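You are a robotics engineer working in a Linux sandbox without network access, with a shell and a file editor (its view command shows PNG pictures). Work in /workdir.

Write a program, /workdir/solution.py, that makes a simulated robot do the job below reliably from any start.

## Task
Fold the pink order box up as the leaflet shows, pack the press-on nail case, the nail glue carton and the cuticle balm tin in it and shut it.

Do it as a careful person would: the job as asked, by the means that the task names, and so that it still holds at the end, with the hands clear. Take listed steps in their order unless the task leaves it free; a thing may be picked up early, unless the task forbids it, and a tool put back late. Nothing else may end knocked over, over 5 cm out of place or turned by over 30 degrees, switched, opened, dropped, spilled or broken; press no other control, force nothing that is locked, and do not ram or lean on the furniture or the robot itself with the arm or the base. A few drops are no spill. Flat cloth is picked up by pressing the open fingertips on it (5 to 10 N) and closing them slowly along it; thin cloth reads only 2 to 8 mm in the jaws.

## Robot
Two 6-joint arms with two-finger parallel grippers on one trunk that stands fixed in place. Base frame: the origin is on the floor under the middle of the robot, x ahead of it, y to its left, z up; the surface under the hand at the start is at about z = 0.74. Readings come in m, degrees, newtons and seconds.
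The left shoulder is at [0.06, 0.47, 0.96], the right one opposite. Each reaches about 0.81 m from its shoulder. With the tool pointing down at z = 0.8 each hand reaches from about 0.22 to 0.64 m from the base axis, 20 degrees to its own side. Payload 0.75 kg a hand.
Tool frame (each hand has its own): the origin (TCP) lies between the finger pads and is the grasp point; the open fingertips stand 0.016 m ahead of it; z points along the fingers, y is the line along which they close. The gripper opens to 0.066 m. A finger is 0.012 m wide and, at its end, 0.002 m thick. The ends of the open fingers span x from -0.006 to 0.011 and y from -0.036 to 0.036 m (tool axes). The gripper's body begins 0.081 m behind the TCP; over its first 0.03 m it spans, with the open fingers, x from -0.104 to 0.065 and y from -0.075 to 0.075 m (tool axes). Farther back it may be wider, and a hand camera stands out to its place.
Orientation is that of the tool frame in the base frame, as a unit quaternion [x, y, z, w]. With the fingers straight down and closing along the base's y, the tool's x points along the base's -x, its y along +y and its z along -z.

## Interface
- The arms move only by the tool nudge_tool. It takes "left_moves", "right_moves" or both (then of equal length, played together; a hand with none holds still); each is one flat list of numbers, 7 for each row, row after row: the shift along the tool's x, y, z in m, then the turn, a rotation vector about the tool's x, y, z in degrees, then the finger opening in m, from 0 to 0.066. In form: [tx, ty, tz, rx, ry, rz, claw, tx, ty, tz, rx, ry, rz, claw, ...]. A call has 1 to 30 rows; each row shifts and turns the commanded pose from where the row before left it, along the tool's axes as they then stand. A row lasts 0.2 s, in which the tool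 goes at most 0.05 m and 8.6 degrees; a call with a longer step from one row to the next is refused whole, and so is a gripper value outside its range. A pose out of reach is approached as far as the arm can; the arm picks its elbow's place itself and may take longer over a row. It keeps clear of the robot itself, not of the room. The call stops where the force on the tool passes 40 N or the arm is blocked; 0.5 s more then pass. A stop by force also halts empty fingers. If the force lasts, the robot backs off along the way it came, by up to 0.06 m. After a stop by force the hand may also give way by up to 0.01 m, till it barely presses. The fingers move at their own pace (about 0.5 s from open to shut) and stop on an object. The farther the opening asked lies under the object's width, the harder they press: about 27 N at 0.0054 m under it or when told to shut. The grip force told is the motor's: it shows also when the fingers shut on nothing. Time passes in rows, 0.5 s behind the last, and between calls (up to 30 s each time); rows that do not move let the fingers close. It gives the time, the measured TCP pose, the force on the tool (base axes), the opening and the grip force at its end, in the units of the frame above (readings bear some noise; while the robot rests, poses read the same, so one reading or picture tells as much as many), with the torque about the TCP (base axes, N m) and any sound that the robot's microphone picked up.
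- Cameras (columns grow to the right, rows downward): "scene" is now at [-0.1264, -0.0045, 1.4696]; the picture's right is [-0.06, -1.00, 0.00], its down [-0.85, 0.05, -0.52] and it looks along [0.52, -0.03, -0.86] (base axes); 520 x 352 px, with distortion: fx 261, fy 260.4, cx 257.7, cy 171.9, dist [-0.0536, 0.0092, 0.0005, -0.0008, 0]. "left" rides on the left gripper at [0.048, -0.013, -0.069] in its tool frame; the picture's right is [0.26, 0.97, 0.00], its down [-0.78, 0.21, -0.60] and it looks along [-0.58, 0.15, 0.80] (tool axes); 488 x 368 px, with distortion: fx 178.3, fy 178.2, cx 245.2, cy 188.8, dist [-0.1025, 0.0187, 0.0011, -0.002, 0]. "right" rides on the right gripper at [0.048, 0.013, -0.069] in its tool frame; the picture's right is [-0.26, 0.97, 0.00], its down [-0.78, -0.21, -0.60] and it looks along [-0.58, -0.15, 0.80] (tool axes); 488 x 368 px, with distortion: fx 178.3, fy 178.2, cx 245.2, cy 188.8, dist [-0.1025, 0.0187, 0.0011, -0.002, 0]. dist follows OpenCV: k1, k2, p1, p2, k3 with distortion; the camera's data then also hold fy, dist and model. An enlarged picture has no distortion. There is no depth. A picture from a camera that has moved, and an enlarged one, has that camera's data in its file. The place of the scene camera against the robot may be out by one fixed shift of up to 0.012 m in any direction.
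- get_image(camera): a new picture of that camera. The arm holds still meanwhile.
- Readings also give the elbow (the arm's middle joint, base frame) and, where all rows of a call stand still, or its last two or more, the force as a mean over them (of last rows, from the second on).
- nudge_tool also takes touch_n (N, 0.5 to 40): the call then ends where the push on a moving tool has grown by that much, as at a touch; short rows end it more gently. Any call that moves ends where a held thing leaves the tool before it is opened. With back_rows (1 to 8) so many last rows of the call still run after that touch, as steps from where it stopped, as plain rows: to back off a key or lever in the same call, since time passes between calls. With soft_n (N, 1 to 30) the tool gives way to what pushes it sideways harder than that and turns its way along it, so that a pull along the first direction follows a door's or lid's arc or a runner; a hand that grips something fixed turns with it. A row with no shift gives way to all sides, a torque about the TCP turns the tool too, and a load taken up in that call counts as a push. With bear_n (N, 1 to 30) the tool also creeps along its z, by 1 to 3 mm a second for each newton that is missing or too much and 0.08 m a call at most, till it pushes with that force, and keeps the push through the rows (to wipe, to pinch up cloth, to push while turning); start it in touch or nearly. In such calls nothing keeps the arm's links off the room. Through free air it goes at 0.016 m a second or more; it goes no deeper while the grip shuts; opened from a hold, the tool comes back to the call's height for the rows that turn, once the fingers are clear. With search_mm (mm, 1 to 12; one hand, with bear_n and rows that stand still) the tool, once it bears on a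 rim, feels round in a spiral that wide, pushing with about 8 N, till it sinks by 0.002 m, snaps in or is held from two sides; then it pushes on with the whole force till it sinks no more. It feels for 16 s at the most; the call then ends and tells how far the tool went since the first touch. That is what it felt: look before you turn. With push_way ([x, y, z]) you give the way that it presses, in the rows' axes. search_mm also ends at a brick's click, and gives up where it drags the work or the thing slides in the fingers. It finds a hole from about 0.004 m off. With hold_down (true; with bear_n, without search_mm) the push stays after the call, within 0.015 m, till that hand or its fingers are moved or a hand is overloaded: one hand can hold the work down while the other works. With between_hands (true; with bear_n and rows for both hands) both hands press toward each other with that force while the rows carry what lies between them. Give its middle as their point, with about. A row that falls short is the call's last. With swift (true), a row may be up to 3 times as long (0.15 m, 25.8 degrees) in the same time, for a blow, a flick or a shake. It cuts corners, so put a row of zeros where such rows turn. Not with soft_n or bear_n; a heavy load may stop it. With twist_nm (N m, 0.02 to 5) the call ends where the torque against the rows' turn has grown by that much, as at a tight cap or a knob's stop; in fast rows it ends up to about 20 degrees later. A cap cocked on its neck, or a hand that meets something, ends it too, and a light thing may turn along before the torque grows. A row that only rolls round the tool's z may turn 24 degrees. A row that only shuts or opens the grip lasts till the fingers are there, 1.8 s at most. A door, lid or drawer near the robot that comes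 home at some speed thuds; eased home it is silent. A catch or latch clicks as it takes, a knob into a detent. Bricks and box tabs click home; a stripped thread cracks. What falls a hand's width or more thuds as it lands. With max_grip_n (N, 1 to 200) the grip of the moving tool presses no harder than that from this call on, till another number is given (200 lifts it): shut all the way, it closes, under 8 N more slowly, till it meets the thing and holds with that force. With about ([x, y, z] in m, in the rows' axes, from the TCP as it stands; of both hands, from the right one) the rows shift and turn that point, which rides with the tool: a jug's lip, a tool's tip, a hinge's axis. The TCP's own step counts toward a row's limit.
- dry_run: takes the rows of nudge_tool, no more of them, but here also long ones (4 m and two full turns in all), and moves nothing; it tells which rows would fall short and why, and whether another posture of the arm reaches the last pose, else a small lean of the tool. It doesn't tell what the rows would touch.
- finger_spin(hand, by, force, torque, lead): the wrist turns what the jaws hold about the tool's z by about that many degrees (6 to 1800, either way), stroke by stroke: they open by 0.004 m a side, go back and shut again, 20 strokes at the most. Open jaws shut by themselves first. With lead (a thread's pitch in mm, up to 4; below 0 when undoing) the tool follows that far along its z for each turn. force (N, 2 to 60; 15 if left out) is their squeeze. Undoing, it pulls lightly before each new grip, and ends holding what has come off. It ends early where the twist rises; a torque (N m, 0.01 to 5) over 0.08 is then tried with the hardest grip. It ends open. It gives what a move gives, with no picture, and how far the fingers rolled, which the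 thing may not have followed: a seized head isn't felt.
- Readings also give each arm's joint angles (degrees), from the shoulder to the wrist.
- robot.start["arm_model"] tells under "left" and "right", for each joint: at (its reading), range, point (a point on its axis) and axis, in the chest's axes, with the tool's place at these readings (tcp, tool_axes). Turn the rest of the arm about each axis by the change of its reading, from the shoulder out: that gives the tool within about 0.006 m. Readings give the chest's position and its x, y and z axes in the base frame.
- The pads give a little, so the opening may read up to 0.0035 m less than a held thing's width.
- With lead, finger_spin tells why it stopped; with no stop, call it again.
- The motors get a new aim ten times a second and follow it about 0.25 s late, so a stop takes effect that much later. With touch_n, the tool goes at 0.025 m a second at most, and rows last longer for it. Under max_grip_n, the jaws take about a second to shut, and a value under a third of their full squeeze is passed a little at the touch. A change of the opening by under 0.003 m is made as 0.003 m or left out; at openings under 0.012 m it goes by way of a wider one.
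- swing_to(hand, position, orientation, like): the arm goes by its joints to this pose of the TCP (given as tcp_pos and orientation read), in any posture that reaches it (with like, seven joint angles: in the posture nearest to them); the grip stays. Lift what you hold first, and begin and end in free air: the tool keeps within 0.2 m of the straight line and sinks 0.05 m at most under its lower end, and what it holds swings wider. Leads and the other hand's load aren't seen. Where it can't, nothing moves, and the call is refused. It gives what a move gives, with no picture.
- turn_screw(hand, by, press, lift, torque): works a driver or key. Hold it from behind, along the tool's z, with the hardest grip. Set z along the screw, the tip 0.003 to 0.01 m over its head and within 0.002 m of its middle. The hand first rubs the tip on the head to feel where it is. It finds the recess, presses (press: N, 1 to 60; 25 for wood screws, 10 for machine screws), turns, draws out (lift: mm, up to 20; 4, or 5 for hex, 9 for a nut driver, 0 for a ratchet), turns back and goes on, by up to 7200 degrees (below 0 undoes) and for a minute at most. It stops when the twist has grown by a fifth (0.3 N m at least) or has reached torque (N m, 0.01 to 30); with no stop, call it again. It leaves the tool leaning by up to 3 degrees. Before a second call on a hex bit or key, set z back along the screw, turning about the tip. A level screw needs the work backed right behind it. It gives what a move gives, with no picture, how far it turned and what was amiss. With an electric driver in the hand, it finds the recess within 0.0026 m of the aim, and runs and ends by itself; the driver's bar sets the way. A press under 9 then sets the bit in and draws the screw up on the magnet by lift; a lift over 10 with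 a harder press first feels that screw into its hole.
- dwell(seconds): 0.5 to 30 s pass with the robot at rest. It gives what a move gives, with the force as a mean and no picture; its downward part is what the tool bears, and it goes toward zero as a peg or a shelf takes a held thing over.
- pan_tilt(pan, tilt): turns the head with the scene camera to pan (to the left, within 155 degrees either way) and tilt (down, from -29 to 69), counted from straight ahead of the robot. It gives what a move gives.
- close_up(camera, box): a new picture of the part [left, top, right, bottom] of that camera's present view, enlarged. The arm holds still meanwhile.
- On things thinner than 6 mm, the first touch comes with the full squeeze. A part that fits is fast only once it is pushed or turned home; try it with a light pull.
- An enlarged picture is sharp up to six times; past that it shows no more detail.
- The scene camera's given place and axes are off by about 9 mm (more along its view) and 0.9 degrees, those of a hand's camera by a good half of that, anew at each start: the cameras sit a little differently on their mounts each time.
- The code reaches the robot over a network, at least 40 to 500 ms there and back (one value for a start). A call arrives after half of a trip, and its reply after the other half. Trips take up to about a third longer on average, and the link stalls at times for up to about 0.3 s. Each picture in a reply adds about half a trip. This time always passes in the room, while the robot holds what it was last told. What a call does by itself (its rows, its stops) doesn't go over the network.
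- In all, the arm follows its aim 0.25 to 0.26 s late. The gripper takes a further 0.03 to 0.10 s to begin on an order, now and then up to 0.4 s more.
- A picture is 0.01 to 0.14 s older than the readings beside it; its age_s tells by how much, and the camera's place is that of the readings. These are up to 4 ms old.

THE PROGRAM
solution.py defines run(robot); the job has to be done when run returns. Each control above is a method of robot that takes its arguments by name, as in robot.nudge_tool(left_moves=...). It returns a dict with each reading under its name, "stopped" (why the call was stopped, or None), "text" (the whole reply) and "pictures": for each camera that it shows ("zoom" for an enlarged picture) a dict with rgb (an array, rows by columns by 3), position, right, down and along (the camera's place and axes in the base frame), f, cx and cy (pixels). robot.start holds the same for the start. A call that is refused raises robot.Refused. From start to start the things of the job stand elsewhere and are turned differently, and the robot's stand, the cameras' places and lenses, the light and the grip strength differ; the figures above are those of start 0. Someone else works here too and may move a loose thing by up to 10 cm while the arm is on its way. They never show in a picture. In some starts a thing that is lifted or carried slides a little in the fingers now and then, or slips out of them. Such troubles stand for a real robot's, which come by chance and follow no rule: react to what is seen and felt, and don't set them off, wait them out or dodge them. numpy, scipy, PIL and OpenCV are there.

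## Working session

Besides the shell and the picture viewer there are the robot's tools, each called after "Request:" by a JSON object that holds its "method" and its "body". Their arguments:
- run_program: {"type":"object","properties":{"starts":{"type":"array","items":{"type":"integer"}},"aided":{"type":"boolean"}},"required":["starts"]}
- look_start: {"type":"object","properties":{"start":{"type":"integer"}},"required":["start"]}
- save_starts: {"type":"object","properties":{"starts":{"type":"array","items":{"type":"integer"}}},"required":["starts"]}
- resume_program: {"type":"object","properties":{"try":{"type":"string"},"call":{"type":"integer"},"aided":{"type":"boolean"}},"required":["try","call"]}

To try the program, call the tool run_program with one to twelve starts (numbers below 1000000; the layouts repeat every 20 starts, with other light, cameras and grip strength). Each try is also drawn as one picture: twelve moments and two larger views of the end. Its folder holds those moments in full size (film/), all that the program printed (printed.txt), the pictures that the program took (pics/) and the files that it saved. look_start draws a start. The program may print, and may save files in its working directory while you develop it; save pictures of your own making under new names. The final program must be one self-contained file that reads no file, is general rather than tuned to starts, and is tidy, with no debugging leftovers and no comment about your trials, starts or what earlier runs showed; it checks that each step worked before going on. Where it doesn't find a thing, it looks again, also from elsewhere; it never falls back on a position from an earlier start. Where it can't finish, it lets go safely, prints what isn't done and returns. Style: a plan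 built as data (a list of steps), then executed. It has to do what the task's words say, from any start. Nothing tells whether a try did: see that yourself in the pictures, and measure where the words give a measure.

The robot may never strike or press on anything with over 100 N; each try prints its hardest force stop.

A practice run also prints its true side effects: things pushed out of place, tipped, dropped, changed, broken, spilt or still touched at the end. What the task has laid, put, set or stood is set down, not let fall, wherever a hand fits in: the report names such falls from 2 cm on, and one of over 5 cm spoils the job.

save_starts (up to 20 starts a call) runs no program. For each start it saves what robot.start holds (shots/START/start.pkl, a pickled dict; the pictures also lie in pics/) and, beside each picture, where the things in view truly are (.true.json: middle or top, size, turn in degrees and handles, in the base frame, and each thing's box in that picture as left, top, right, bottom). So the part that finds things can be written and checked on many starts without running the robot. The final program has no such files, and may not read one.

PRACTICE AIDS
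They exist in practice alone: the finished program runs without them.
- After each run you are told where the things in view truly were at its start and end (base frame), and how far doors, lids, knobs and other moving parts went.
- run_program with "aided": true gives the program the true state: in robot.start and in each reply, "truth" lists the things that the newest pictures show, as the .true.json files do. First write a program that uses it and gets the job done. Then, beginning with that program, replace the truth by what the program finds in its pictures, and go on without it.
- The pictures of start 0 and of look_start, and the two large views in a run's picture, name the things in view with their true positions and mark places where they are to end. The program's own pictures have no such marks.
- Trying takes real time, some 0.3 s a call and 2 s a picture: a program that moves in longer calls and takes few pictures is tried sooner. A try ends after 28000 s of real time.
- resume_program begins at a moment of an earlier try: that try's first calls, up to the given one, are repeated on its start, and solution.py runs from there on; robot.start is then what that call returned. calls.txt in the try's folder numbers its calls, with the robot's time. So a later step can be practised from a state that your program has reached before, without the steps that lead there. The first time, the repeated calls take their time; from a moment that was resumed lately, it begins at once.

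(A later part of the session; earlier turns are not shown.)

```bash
        hand.take(article.width - 6, article.width + 6, self.GRIP)
        above, put, _ = self.way(*style)
        hand.go(over._replace(opening=0.0), speed=80)
        self.check_grip(hand)
        hand.hop(above._replace(opening=0.0), grid([-article.length / 2, article.length / 2], [-article.width / 2, article.width / 2], [22]))
        hand.rig.settle(hand.arm)
        self.check_grip(hand)
        hand.go(aside(put, 8 * UP, opening=0.0), speed=50, settle=True)
        hand.go(aside(put, -1 * UP, opening=0.0, push=-1.5 * UP), speed=20, rest=2)
        hand.go(aside(put, -1 * UP), rest=4)
        hand.rig.grip(hand.arm, put.opening, max_grip_n=200)

    def check_grip(self, hand):
        if hand.arm.gap < self.article.width - 8:
            raise Trouble("it slipped out of the fingers")


class ShutLid(Task):
    """Push the lid over with the rear finger, bend the flap in with the front one, and ease the lid home."""

    TUCK = [(149, 58), (151, 66), (152, 75), (153, 85), (154, 95), (155, 105), (157, 110), (159, 112), (161, 112), (163, 112)]
    styles = [(pitch, x) for pitch in PITCHES[:5] for x in (-25, 0, 25)]
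    holds, hold_force = RaiseLid.holds, 8.0
    chains, outcome = [LID_CHAIN, {"flap": (30, 100)}], {"back": 89.0, "lid": 90.0, "flap": 89.0}

    @staticmethod
    def shape(turn, flap):
        back = np.interp(turn, [0, 110, 130, 150, 180], [0, 68, 80, 86, 88])
        return {"back": back, "lid": turn - back, "flap": flap}

    def over(self, turn, pitch, x):
        shape, roll = self.shape(turn, self.angles["flap"]), np.interp(turn, [20, 40, 70, 120, 145], [30, 14, 2.4, 2.4, 10])
        lean = min(roll + 5.7, 90 - turn)
        edge = on_panel(shape, "lid", x, FLAP_Y + 0.5, -0.5)
        point = edge - min(34, edge[2] - 3) * np.array([0, sin(lean), cos(lean)])
        return by_rear_finger(point, jaws(-90, roll, pitch), OPEN, np.interp(turn, [60, 140], [0, 1]) * panel_poses(shape)["lid"][:3, 2], shape)

    def tuck(self, turn, flap, pitch, x):
        shape = self.shape(turn, flap)
        on_lid = on_panel(shape, "lid", x, FLAP_Y - 49.5, -0.5)
        span = on_panel(shape, "flap", x, FLAP_Y + 27, -0.5) - on_lid
        R = jaws(-90, heading_of([-span[1], span[2]]), pitch)
        return by_rear_finger(on_lid, R, min(OPEN, np.linalg.norm(span) - 1.2), 0.074 * max(flap - 58, 0) * Y, shape)

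    def lower(self, turn, roll, force, pitch, x):
        shape = self.shape(turn, 95)
        return by_rear_finger(on_panel(shape, "lid", x, FLAP_Y - 49.5, -0.5), jaws(-90, roll, pitch), 60.0, -force * UP, shape)

    def way(self, *style):
        first = min(self.angles["back"] + self.angles["lid"], 140)
        start, end = self.over(first, *style), self.lower(180, 10, 0, *style)
        rise = [self.over(turn, *style) for turn in np.linspace(first, 147, 4)[1:]]
        return [aside(start, [0, 20, 70], angles={}), aside(start, 16 * Y, angles={}), *rise,
                *(self.tuck(*row, *style) for row in self.TUCK[::3]), end, aside(end, 45 * UP)]

    def perform(self, hand, *style):
        first = min(self.angles["back"] + self.angles["lid"], 140)
        hand.go(self.way(*style)[1], settle=True)
        hand.go(*(self.over(turn, *style) for turn in steps(first, 147, 6)), speed=50, rest=2)
        for rows in (self.TUCK[:3], self.TUCK[3:6], self.TUCK[6:]):
            hand.go(*(self.tuck(*row, *style) for row in rows), speed=30, rest=2)
        last = self.tuck(164, 112, *style)
        hand.go(aside(last, -3 * Y, opening=last.opening + 6, push=-UP), self.lower(166, -8, 1, *style), speed=30, rest=2)
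        for row in ((168, 0, 1), (171, 6, 1.5), (175, 10, 2), (180, 10, 3)):
            hand.go(self.lower(*row, *style), speed=30, rest=1)
            if hand.miss(self.lower(*row, *style))[2] < -9:
                raise Trouble("the lid does not go down")
        hand.go(self.lower(180, 10, 4, *style), rest=3)
        hand.go(self.lower(180, 10, 0, *style))
E
cat > src/70_planning.py <<'E'
# ---------------------------------------------------------------- planning

Choice = namedtuple("Choice", "margin worker holder style flip hold")
Transfer = namedtuple("Transfer", "arm flip grip route")
NO_CHOICE = Choice(-99.0, None, None, None, None, None)
ENOUGH = 16.0


def reach_margin(arm, tools, spin=True):
    """How far (a degree counting as 2 mm) the arm stays from its limits along each row of tool poses."""
    q = arm.joints_for(tools)
    jump = np.abs(np.diff(q, axis=-2)).max((-1, -2), initial=0)
    return 2 * arm.slack(q, spin).min(-1) - 99 * (jump > 130)


class Options:
    """The styles of a task and the holds that go with them, rated for any place of the box.

    A margin is the least room, in millimetres, that is left to anything that must not be met."""

    def __init__(self, task):
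        self.task, self.job = task, task.job
        ways = {style: task.way(*style) for style in task.styles}
        self.variants = [(style, flip) for style in task.styles for flip in (0, 1)]
        self.tools = np.array([[w.frame @ FLIPS[flip] for w in ways[style]] for style, flip in self.variants])
        self.openings = [w.opening for w in ways[task.styles[0]]]
        shapes = [raised_points({**task.angles, **w.angles}) for w in ways[task.styles[0]]]
        gaps = [hand_gap(self.tools[:, k], shape) - 3 for k, shape in enumerate(shapes)]
        if task.among_walls:
            gaps += [10 + 2 * hand_gap(self.tools[:, k], shape, self.openings[k]) for k, shape in enumerate(shapes)]
        self.fit = {arm: np.minimum(np.min(gaps, 0), self.fetch_margins(arm)) for arm in self.job.rig.arms.values()}
        swept = np.unique(np.round(np.vstack(shapes + [raised_points(task.angles)]) / 8), axis=0) * 8
        self.outline = np.vstack([card_points(task.angles)[:len(EDGE_POINT) // 2:2], swept[::5]])
        self.costs = np.array([0.15 * abs(style[0]) for style, _ in self.variants])
        if task.holds is not None:
            self.rate_holds(np.vstack(shapes), raised_points(task.angles), raised_points({**task.angles, **task.outcome}))

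    def fetch_margins(self, arm):
        ways = [[w.frame @ FLIPS[flip] for w in self.task.fetch(*style)] for style, flip in self.variants]
        if not ways[0]:
            return 99.0
        tools, walls = np.array(ways), carry(self.job.box, raised_points(self.task.angles))
        opening = self.task.fetch(*self.task.styles[0])[0].opening
        return np.min([reach_margin(arm, tools), self.job.ground.hand_room(tools).min(1), 14 + 2 * hand_gap(tools, walls, opening).min(1)], 0)

    def rate_holds(self, during, before, after):
        """Keep the holds that stay clear of the card, and find how far each is from the working hand."""
        holds = self.task.holds @ FLIPS[0]
        if holds[0, 0, 2, 3] > WALL:
            during, before, after = (points[points[:, 2] > WALL + 5] for points in (during, before, after))
        during = during[np.unique(np.round(during / 10), axis=0, return_index=True)[1]]
        clear = np.minimum(hand_gap(holds, during, 0), hand_gap(raised(holds, 35), np.vstack([before, after]), 0))
        clear = np.minimum(4 + 1.5 * clear, carry(holds, BODY_CORNERS)[..., 2].min(-1) - 10)
        keep = clear.max(1) > min(8, clear.max() - 4)
        self.holds, self.pairs = holds[keep], []
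        for tools in self.tools:
            points = np.vstack([carry(T, np.vstack([BODY_CORNERS, hand_points(opening)[::7]])) for T, opening in zip(tools, self.openings)])
            self.pairs.append(np.minimum(hand_gap(self.holds, points, 0) - 12, clear[keep]))
        self.pairs = np.array(self.pairs)

    def work_margins(self, arm, boxes):
        """For each frame of the box and each variant."""
        tools = boxes[:, None, None] @ self.tools
        margins = np.minimum(reach_margin(arm, tools), self.fit[arm])
        live = margins > -5
        tips = np.array([[TIP + side * (opening / 2 + 3) * Y for side in (-1, 1)] for opening in self.openings])
        tips = np.einsum("mnij,nkj->mnki", tools[live][..., :3, :3], tips) + tools[live][..., None, :3, 3]
        room = np.minimum(self.job.ground.hand_room(tools[live]), self.job.ground.gap(tips).min(-1) + 8)
        margins[live] = np.minimum(margins[live], room.min(-1))
        return margins

    def rough_margins(self, boxes):
        """For each frame of the box about the best margin, and no less."""
        best = np.full(len(boxes), -99.0)
        for worker, holder in itertools.permutations(self.job.rig.arms.values()):
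            margins = self.work_margins(worker, boxes)
            live = margins.max(1) > -5
            if self.task.holds is not None and live.any():
                reach = reach_margin(holder, (boxes[live, None] @ self.holds[:, 0])[:, :, None], spin=False)
                margins[live] = np.minimum(margins[live], np.stack([np.minimum(reach, pair).max(1) for pair in self.pairs.max(2)], 1))
            best = np.maximum(best, margins.max(1))
        return best

    def choose(self, place):
        """The best hand, style and hold while the box is at that place."""
        box, ground, ranked = on_table(place), self.job.ground, []
        room = 8 + ground.box_room(box, self.outline[self.outline[:, 2] > 8].reshape(-1, 3))
        for worker, holder in itertools.permutations(self.job.rig.arms.values()):
            work = np.minimum(self.work_margins(worker, box[None])[0], room)
            costs = self.costs + [2 * self.job.failures[self.task.name, worker.name, variant] for variant in self.variants]
            if self.task.holds is None:
                ranked += [(min(margin, ENOUGH) + 0.05 * margin - cost, Choice(margin, worker, None, *variant, None))
                           for margin, cost, variant in zip(work, costs, self.variants)]
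                continue
            holds = box @ self.holds
            hold = np.minimum(reach_margin(holder, np.stack([holds, raised(holds, 60)], 2)), ground.hand_room(holds))
            parts = np.broadcast_arrays(work[:, None, None], hold, self.pairs)
            least = np.min(parts, 0)
            merit = np.minimum(least, ENOUGH) + 0.04 * np.minimum(parts, 40).sum(0) - costs[:, None, None] - 8 * (1 + self.holds[..., 2, 2])
            for k in np.argsort(-merit, axis=None)[:40:2]:
                v, *h = np.unravel_index(k, merit.shape)
                margin = min(least.flat[k], self.arms_apart(worker, box @ self.tools[v], holder, holds[tuple(h)]) - 8)
                ranked.append((merit.flat[k] - min(least.flat[k], ENOUGH) + min(margin, ENOUGH),
                               Choice(margin, worker, holder, *self.variants[v], self.task_hold(h))))
        return max(ranked, key=lambda entry: entry[0])[1]

    def task_hold(self, index):
        return Waypoint(self.holds[tuple(index)] @ inverse(FLIPS[0]), 0.0)

    def arms_apart(self, worker, tools, holder, hold):
        """The least distance between the two arms, forearms included."""
        work_arm, hold_arm = worker.forearm(tools).reshape(-1, 3), holder.forearm(hold)
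        hold_hand = carry(hold, hand_points(0))
        gaps = [hand_gap(T, hold_hand, opening) for T, opening in zip(tools, self.openings)]
        gaps += [hand_gap(hold, carry(T, hand_points(opening)), 0) for T, opening in zip(tools, self.openings)]
        return min(*gaps, hand_gap(tools, hold_arm).min() - 30, hand_gap(hold, work_arm) - 30,
                   np.linalg.norm(work_arm[:, None] - hold_arm, axis=-1).min() - 70)


def box_grips(angles):
    """Waypoints at which a hand can move the box: pinches on its walls or, while it has none, presses on its floor."""
    walls = [(side + " side", (s * (SIDE_X + 24), y), 90 + 90 * s) for side, s in SIDES.items() for y in (0, -35, 35)]
    walls += [("front", (x, -WALL_Y - 24, CARD / 2 + 3.4), 90) for x in (0, -40, 40) if angles["top"] > 70]
    grips = [pinch(angles, name, point, heading + pitch, 34.0) for pitch in (0, 12, -12, 24, -24)
             for name, point, heading in walls if angles[name] > 65]
    return grips or [Waypoint(pose([0, y, CARD + 5 * abs(sin(pitch))], jaws(heading, 0, pitch)), OPEN, -12 * UP)
                     for pitch in (0, 12, -12) for y in (0, 30, -30) for heading in range(0, 180, 45)]


def plan_transfer(job, goal, stations):
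    """A way to slide the box to the goal, straight or by way of one of the stations; None if there is none."""
    def leg(first, last):
        return first[..., None, :] + steps(0, 1, 0.2)[:, None] * (last - first)[..., None, :]

    goal, stations = (np.concatenate([p[..., :2], job.place[2] + wrap(p[..., 2:] - job.place[2])], -1) for p in (goal, stations))
    detour = np.linalg.norm((stations - job.place) * [1, 1, 2], axis=1) + np.linalg.norm((stations - goal) * [1, 1, 2], axis=1)
    vias = np.vstack([(job.place + goal) / 2, stations[np.argsort(detour)[:150]]])
    routes = np.concatenate([leg(job.place, vias), leg(vias, goal)[:, 1:]], 1)
    room = job.ground.box_room(on_table(routes), card_points(job.angles)[::2])
    grips = box_grips(job.angles)
    tools = np.array([grip.frame for grip in grips])[:, None] @ FLIPS
    costs = 25 * (1 + tools[..., 2, 2]) + 0.02 * np.min(np.abs(tools[..., :2, 3]), -1)
    for route in routes[room.min(1) >= min(3, room[0, 0] - 1)][:40:8]:
        ways = np.concatenate([job.box @ raised(tools, 55)[:, :, None], on_table(route) @ tools[:, :, None]], 2)
        clear = np.minimum(job.ground.hand_room(ways).min(-1), hand_gap(tools, raised_points(job.angles)))
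        margins = {arm: np.minimum(reach_margin(arm, ways), clear) for arm in job.rig.arms.values()}
        arm = max(margins, key=lambda arm: np.max(np.minimum(margins[arm], ENOUGH) - costs))
        k, flip = np.unravel_index(np.argmax(np.minimum(margins[arm], ENOUGH) - costs), costs.shape)
        if margins[arm][k, flip] > 3:
            return Transfer(arm, flip, grips[k], route)
    return None


def better_station(job, options, least):
    """The transfer to the place that best suits the tasks, if one of them gets more than the least margin there."""
    turns = np.arange(-180, 180, 8) if not box_grips(job.angles)[0].push.any() else [0]
    stations = job.place + grid(np.arange(-160, 161, 16), np.arange(-560, 561, 16), turns)
    stations = stations[(stations[:, 0] > 260) & (stations[:, 0] < 520) & (np.abs(stations[:, 1]) < 400)]
    room = np.concatenate([job.ground.box_room(on_table(part), options[0].outline) for part in np.array_split(stations, 20)])
    stations, room = stations[room > 2], room[room > 2]
    if not len(stations):
        return None
    travel = 0.012 * np.linalg.norm((stations - job.place) * [1, 1, 2], axis=1) - 0.4 * np.minimum(room, 14)

    def merit(margins):
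        margins = np.clip(margins, -2, ENOUGH)
        return 0.5 * (margins.max(0) + margins.mean(0))

    rough = np.hstack([[option.rough_margins(on_table(part)) for option in options]
                       for part in np.array_split(stations, 1 + len(stations) // 400)])
    bounds, rated = merit(rough) - travel, []
    for k in np.argsort(-bounds)[:50]:
        if len(rated) >= 8 and bounds[k] < max(rated)[0]:
            break
        margins = np.array([option.choose(stations[k]).margin for option in options])
        if margins.max() > least:
            rated.append((merit(margins) - travel[k], k))
    transfers = (plan_transfer(job, stations[k], stations) for _, k in sorted(rated, reverse=True))
    return next(filter(None, transfers), None)
E
cat > src/80_job.py <<'E'
# ---------------------------------------------------------------- the job

PARK = {"left": pose([300, 400, 1010], aim(0, 0)), "right": pose([290, -400, 1020], aim(0, 0))}


class Job:
    """What is known of the box and the things around it, and the means to look, to move and to do a task."""

    def __init__(self, robot):
        self.robot, self.rig, self.ground = robot, Rig(robot), Ground()
        self.place, self.angles = None, dict.fromkeys(CREASES, 0.0)
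        self.scene_fix, self.overview = np.zeros(6), None
        self.found, self.low_spots = {}, []
        self.overfolded, self.failures, self.busy = {}, Counter(), []

    @property
    def box(self):
        return on_table(self.place)

    def overfold(self, name, usual, wanted, most):
        """How far to bend a crease so that it springs back to the wanted angle."""
        if name not in self.overfolded or self.angles[name] < 60:
            return usual
        return min(most, self.overfolded[name] + (wanted - self.angles[name]) / 0.62)

    # ---- looking

    def scene(self, points=None):
        """A picture of the whole scene, or of the part around the points."""
        if points is None:
            reply = self.robot.get_image(camera="scene")
        else:
            uv, size = self.overview.project(points)[0], self.overview.size
            half = np.clip(np.max((np.ptp(uv, axis=0) + 22) / size), 1 / 6, 1) * size / 2
            middle = np.clip((uv.min(0) + uv.max(0)) / 2, half, size - half)
            reply = self.robot.close_up(camera="scene", box=[int(round(v)) for v in (*middle - half, *middle + half)])
        picture = Picture(next(iter(reply["pictures"].values())))
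        picture.camera = nudged(picture.given, self.scene_fix)
        return picture

    def hand_picture(self, arm):
        picture = Picture(self.robot.get_image(camera=arm.name)["pictures"][arm.name])
        picture.camera = arm.tool @ arm.mount
        return picture

    def observe(self, chains=(), expected=None, arm=None):
        """Measure the box's place and the angles of those creases anew; tells how far the box has moved."""
        before, angles = self.box, {**self.angles, **(expected or {})}
        points = np.vstack([card_points(self.angles), card_points(angles)])

        def fit_near(place):
            pictures = [self.scene(carry(on_table(place), points))] + ([self.hand_picture(arm)] if arm else [])
            return BoxFit(pictures, place, angles).run(chains)

        fit = fit_near(self.place)
        if fit.support < 0.6:
            wide = BoxFit([self.scene()], self.place, angles).run(chains, lost=True)
            fit = max(fit, fit_near(wide.place), key=lambda fit: fit.support)
        if fit.support < 0.45:
            raise Trouble("the box was not found again")
        self.place, self.angles = fit.place, fit.angles
        return np.linalg.norm(carry(self.box, points) - carry(before, points), axis=1).max()

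    def locate(self, article):
        """Find an article where it was last seen, or else anywhere in view."""
        def near(place):
            picture = self.scene(carry(on_table(place), grid([-75, 75], [-75, 75], [10])))
            inside = np.all(np.abs(carry(inverse(self.box), np.r_[place[:2], 0])[:2]) < [SIDE_X, WALL_Y])
            floor = CARD if inside else BOARD_HEIGHT * stands_on_board(picture, place)
            found = match_article(picture, article, place, 24, floor, 1.0)
            return found if article.depth or found.score < 0.3 else face_article(picture, article, found)

        found = near(self.found[article.name].place) if article.name in self.found else Found(None, 0, 0)
        if found.score < 0.55:
            rough = match_article(self.scene(), article, np.array([480.0, 0]), 480, BOARD_HEIGHT, 3.0)
            found = max(found, near(rough.place) if rough.score else found, key=lambda found: found.score)
        if found.score < 0.3:
            raise Trouble(f"the {article.name} was not found")
        self.found[article.name] = found
        return found

    def survey(self):
        self.overview = self.scene()
        rough = [match_article(self.overview, article, np.array([480.0, 0]), 480, BOARD_HEIGHT, 3.0) for article in ARTICLES]
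        self.low_spots += [found.place[:2] for found in rough if found.score > 0.45]
        self.ground.survey(self.overview, self.place, self.angles, self.low_spots)

    def find_blank(self):
        for pan, tilt in ((0, 56), (35, 52), (-35, 52), (0, 40), (0, 56)):
            self.robot.pan_tilt(pan=pan, tilt=tilt)
            self.place, share = find_flat_blank(self.scene())
            if share > 0.5:
                return self.survey()
        raise Trouble("the flat box was not found")

    def calibrate(self):
        """Find the blank and show it to both hands from several sides; tells whether all views agree."""
        for arm in self.rig.arms.values():
            self.park(arm)
        self.find_blank()
        scene, views = self.scene(carry(self.box, RIM_POINTS)), []
        rim = sight_rim(scene, self.place)
        for arm in self.rig.arms.values():
            lens = Picture(self.robot.start["pictures"][arm.name])
            for k, T in enumerate(survey_poses(arm, lens, self.box, self.ground)):
                self.hop(arm, T, (OPEN, 45.0)[k % 2])
                self.rig.dwell(1)
                picture = self.hand_picture(arm)
                views.append(HandView(arm, arm.q, arm.gap, picture, sight_rim(picture, self.place)))
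            self.park(arm)
        views = [view for view in views if len(view.rim.points) > 25]
        if len(rim.points) < 60 or min(sum(view.arm is arm for view in views) for arm in self.rig.arms.values()) < 3:
            return False
        self.place, self.scene_fix, worst = calibrate(list(self.rig.arms.values()), self.place, scene, rim, views)
        self.low_spots = []
        self.survey()
        return worst < 0.7 and self.observe() < 4

    # ---- moving

    def hop(self, arm, T, opening, load=()):
        """Through free air to a tool pose, in an arc that keeps clear of the box, the other arm and all else."""
        other = next(other for other in self.rig.arms.values() if other is not arm)
        card = np.zeros((0, 3)) if self.place is None else carry(self.box, card_points(self.angles))
        first, last, shares = arm.goal + arm.offset, arm.ik(T), steps(0, 1, 1 / 16)[:, None]
        home = arm.ik(PARK[arm.name]) - (first + last) / 2

        def arc(lift, retreat):
            detour = retreat * home * [1, 1, 1, 0, 0, 0] + lift * np.array([0, -1, 0, 0, 1, 0])
            return np.array([arm.fk(q) for q in first + shares * (last - first) + np.minimum(1, 2 - np.abs(4 * shares - 2)) * detour])

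        def merit(bulge):
            tools = arc(*bulge)[1:-1]
            ends = carry(tools, np.vstack([[TIP - 35 * Y, TIP + 35 * Y], *load]))
            gaps = [hand_gap(tools, card, max(opening, arm.gap)), self.ground.hand_room(tools), self.ground.gap(ends).min(1),
                    np.linalg.norm(ends[:, :, None] - card[::2], axis=-1).min((1, 2), initial=99), ends[..., 2].min(1) - TABLE_Z - 20,
                    hand_gap(tools, carry(other.target, hand_points(other.gap)), OPEN) - 15,
                    hand_gap(tools, other.forearm(other.target)) - 30, 30 + 5 * arm.slack(arm.joints_for(tools))]
            gaps = np.minimum(np.min(gaps, 0), 28)
            return gaps.min() + 0.5 * gaps.mean() - 0.25 * bulge[0] - 5 * bulge[1]

        tools = arc(*max(itertools.product((0, 4, 8, 14, 22), (0, 0.4, 0.8)), key=merit))
        self.rig.play({arm: self.rig.track(arm, [(T, opening, NONE) for T in tools[4::4]], 220, by_joints=True)}, rest=2)

    def park(self, arm):
        self.hop(arm, PARK[arm.name], OPEN)
        self.rig.anchor(arm, PARK[arm.name])
        self.busy = [other for other in self.busy if other is not arm]

    def withdraw(self):
        """Let go of everything and bring the hands home, the last one in first."""
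        for arm in self.busy[::-1]:
            T, opening = arm.tool, 0.0 if arm.gap < 0.8 else min(OPEN, arm.gap + 16)
            try:
                self.rig.play({arm: self.rig.track(arm, [(T, arm.opening, NONE), (T, opening, NONE)], 60)}, rest=3, max_grip_n=200)
                ways = [raised(T @ pose(-back * UP), up) for back, up in ((25, 45), (0, 60), (45, 0))]
                self.rig.play({arm: self.rig.track(arm, [(max(ways, key=lambda T: min(0, arm.slack(arm.joints_for(T)))), opening, NONE)], 60)})
            except Trouble as trouble:
                print(f"While letting go: {trouble}")
            self.park(arm)

    def arrive(self, hand, waypoint):
        """Come to a waypoint above the box; tells whether the box is still where it was."""
        self.busy.append(hand.arm)
        hand.hop(waypoint)
        return self.observe() < 8

    def transfer(self, transfer):
        hand, grip = Hand(self, transfer.arm, transfer.flip), transfer.grip
        if not self.arrive(hand, aside(grip, 55 * UP)):
            return
        hand.go(aside(grip, 10 * UP), settle=True)
        hand.go(grip, speed=30, rest=1)
        if not grip.push.any():
            hand.take(0.8, 12)
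            grip = aside(grip, 2 * UP, opening=0.0)
        hand.go(grip, *(grip._replace(frame=inverse(self.box) @ box @ grip.frame) for box in on_table(transfer.route[1:])), rest=1)
        self.place = transfer.route[-1]
        hand.go(aside(transfer.grip, NONE, opening=grip.opening), settle=not grip.push.any())
        self.rig.grip(hand.arm, transfer.grip.opening)
        hand.go(aside(transfer.grip, 55 * UP))
        self.park(hand.arm)

    def perform(self, task, choice):
        """Do a task as chosen; tells whether it was begun."""
        hand, way = Hand(self, choice.worker, choice.flip, choice.holder), task.way(*choice.style)
        if choice.holder:
            holder = Hand(self, choice.holder)
            if not self.arrive(holder, aside(choice.hold, 60 * UP)):
                return False
            holder.go(aside(choice.hold, 8 * UP), speed=100, settle=True)
            holder.go(choice.hold._replace(push=-task.hold_force * UP), speed=30, rest=1)
        self.busy.append(hand.arm)
        task.approach(hand, *choice.style)
        task.perform(hand, *choice.style)
        hand.go(way[-1], speed=90)
        self.angles.update(task.outcome)
        self.park(hand.arm)
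        if choice.holder:
            holder.go(choice.hold, aside(choice.hold, 60 * UP), speed=90)
            self.park(holder.arm)
        return True

    def advance(self, tasks, may_move):
        """Do the first task that can be done here, or else move the box; tells whether it was moved."""
        options = [Options(task) for task in tasks]
        choices = [option.choose(self.place) for option in options]
        k = int(np.argmax([min(choice.margin, 9) for choice in choices]))
        task, choice = tasks[k], choices[k]
        if choice.margin < (9 if may_move else 3):
            self.survey()
            transfer = better_station(self, options, max(choice.margin + 2, 0))
            if transfer:
                self.guarded("moving the box", lambda: self.transfer(transfer))
                self.observe()
                return True
        if choice.margin < -2:
            raise Trouble(f"there is no place where the hands could work on the {task.name}")
        self.guarded(task.name, lambda: self.perform(task, choice))
        self.observe(task.chains)
        self.failures.update([task.name, (task.name, choice.worker.name, (choice.style, choice.flip))])
        return False

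    def guarded(self, name, action):
        try:
            action()
        except Trouble as trouble:
            print(f"{name}: {trouble}")
        self.withdraw()

    def complete(self, step):
        moved = False
        for _ in range(step.rounds):
            tasks = step.tasks(self)
            if not tasks:
                return
            moved = self.advance(tasks, not moved)
        if step.tasks(self):
            raise Trouble("too many attempts failed")
E
cat > src/90_plan.py <<'E'
# ---------------------------------------------------------------- the plan

def sides_left(job):
    return [RaiseSide(job, side) for side in SIDES if job.angles[side + " side"] < 85]


def ears_left(job):
    return [TurnEar(job, side, end) for end in ("back", "front") for side in SIDES if abs(job.angles[f"{side} {end} ear"] - 90.5) > 7]


def front_left(job):
    done = job.angles["front"] > 80 and job.angles["top"] + job.angles["inner"] > 160
    return [] if done else [BuildFront("front wall", job)]


def lid_left(job):
    if job.angles["back"] + job.angles["lid"] > 50:
        return []
    return [LiftLid("lid's edge", job) if on_panel(job.angles, "flap", 0, EDGE_Y, 0)[2] < 9 else RaiseLid("back wall", job)]


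def wings_left(job):
    return [TurnWing(job, side) for side in SIDES if abs(job.angles[side + " wing"] - 92) > 8]


def flap_left(job):
    return [] if 45 < job.angles["flap"] < 68 else [BendFlap("flap", job)]


def articles_left(job):
    """The first article that does not lie in its place."""
    for article in ARTICLES:
        spot = carry(inverse(job.box), np.r_[job.locate(article).place[:2], 0])
        if np.linalg.norm(spot[:2] - article.slot[:2]) > 14:
            return [Pack(job, article)]
    return []


def shutting_left(job):
    return [] if job.angles["back"] + job.angles["lid"] > 172 else flap_left(job) or [ShutLid("lid", job)]


Step = namedtuple("Step", "goal tasks rounds")
PLAN = [Step("stand both sides up", sides_left, 14),
        Step("turn the four ears in", ears_left, 16),
        Step("raise the front wall and lock the inner wall", front_left, 8),
        Step("raise the back wall and the lid", lid_left, 10),
        Step("fold the lid's wings in", wings_left, 10),
        Step("fold the lid's flap in", flap_left, 6),
        Step("pack the three articles", articles_left, 14),
        Step("shut the lid", shutting_left, 8)]


def run(robot):
    job, left = Job(robot), list(PLAN)
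    try:
        if not any(job.calibrate() for _ in range(3)):
            raise Trouble("the arms could not be calibrated")
        while left:
            job.complete(left[0])
            print(f"Done: {left.pop(0).goal}.")
    except Trouble as trouble:
        print(f"Stopped: {trouble}. Not done: {'; '.join(step.goal for step in left)}.")
E
python3 - <<'E'
s=open('/workdir/src/10_geometry.py').read().replace("from collections import namedtuple","from collections import Counter, namedtuple")
open('/workdir/src/10_geometry.py','w').write(s)
s=open('/workdir/src/45_room.py').read().replace("        self.low_gap = self.tall_gap = None","        self.low_gap = self.tall_gap = np.full(self.tall.shape, 999.0)").replace("np.where(points[:, 2] > 8, -10, 60)).min(-1)","np.where(points[:, 2] > 8, -10, 90)).min(-1, initial=99)")
open('/workdir/src/45_room.py','w').write(s)
s=open('/workdir/src/65_tasks.py').read()
s=s.replace('''    def perform(self, hand, *style):
        raise NotImplementedError
''','''    def approach(self, hand, *style):
        hand.hop(self.way(*style)[0])
        self.job.observe()

    def perform(self, hand, *style):
        raise NotImplementedError
''')
s=s.replace('''    def perform(self, hand, *style):
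        article = self.article
        over, grasp = (w._replace(frame=inverse(self.job.box) @ w.frame) for w in self.fetch(*style))
''','''    def pick_up(self, *style):
        return [w._replace(frame=inverse(self.job.box) @ w.frame) for w in self.fetch(*style)]

    def approach(self, hand, *style):
        hand.hop(self.pick_up(*style)[0])
        self.job.observe()
        before, now = self.found, self.job.locate(self.article)
        if now.score > 0.45 and np.linalg.norm(now.place[:2] - before.place[:2]) > 6:
            raise Trouble("it has been moved")

    def perform(self, hand, *style):
        article, (over, grasp) = self.article, self.pick_up(*style)
''')
open('/workdir/src/65_tasks.py','w').write(s)
E
cat > tp.py <<'E'
"""offline planner test: python3 tp.py starts..."""
from ld import *
import ld
G=ld.load(); globals().update({k:v for k,v in G.items() if not k.startswith('__')})
class R:
    Refused=KeyError
def sim(n):
    st=pickle.load(open(f'shots/{n}/start.pkl','rb')); T={t['name']:t for t in json.load(open(f'shots/{n}/pics/000_scene.true.json'))['things']}
    r=R(); r.start=st; job=Job(r); p=Picture(st['pictures']['scene']); job.place,_=find_flat_blank(p)
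    rough=[match_article(p,a,np.array([480.,0]),480,8,3.) for a in ARTICLES]; job.found={a.name:f for a,f in zip(ARTICLES,rough)}
    job.ground.survey(p,job.place,job.angles,[f.place[:2] for f in rough])
    g=job.ground; dark=cv2.dilate((p.top_view(g.XS,g.YS,TABLE_Z).mean(2)<45).astype(np.uint8),np.ones((7,7)))>0
    packed=set(); out=[f'{n}: {job.place}']
    def arts(job): return [Pack(job,a) for a in ARTICLES if a.name not in packed][:1]
    for step in PLAN:
        moved=False; line=[]; t0=time.time()
        for _ in range(step.rounds):
            tasks=(arts if 'pack' in step.goal else step.tasks)(job)
            if not tasks: break
            options=[Options(t) for t in tasks]; ch=[o.choose(job.place) for o in options]; k=int(np.argmax([min(c.margin,9) for c in ch])); c=ch[k]
            if c.margin<(3 if moved else 9):
                tr=better_station(job,options,max(c.margin+2,0))
                if tr: job.place=tr.route[-1]; moved=True; line.append(f'({c.margin:.0f})>>{tr.arm.name[0]}{job.place.round().astype(int)}'); continue
                line.append('NOMOVE')
            moved=False; line.append(f"{''.join(w[0] for w in tasks[k].name.split())}:{c.worker.name[0].upper()}{c.style}{c.margin:.0f}".replace(' ','')); job.angles.update(tasks[k].outcome); packed.add(tasks[k].name)
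        out.append(' '.join(line)+' %.0fs'%(time.time()-t0))
    print(' | '.join(out),flush=True)
for n in sys.argv[1:]: sim(int(n))
E
python3 tp.py 5
```

```text
5: [ 340. -110. -147.] | ls:L(16,-35)22 (3)>>r[ 356 -110 -151] rs:R(0,35)18 12s | lbe:R(0,)20 rbe:R(0,)22 rfe:R(0,)14 (2)>>r[ 324  -78 -147] lfe:L(0,)16 7s | NOMOVE fw:L(-24,)8 4s | le:R(0,35)19 bw:R(0,35)20 2s | NOMOVE rw:R(27,)1 (-13)>>r[324 -46 -47] NOMOVE lw:L(27,)1 13s | (7)>>l[308 -62 -51] f:L(0,-35)19 9s | NOMOVE pnc:R(-30,0,0)-14 (8)>>l[308 -78 -55] ngc:L(30,0,180)10 NOMOVE cbt:L(12,30,180)-2 4s | (-15)>>l[308 -62 -27] l:L(16,-25)6 6s
```

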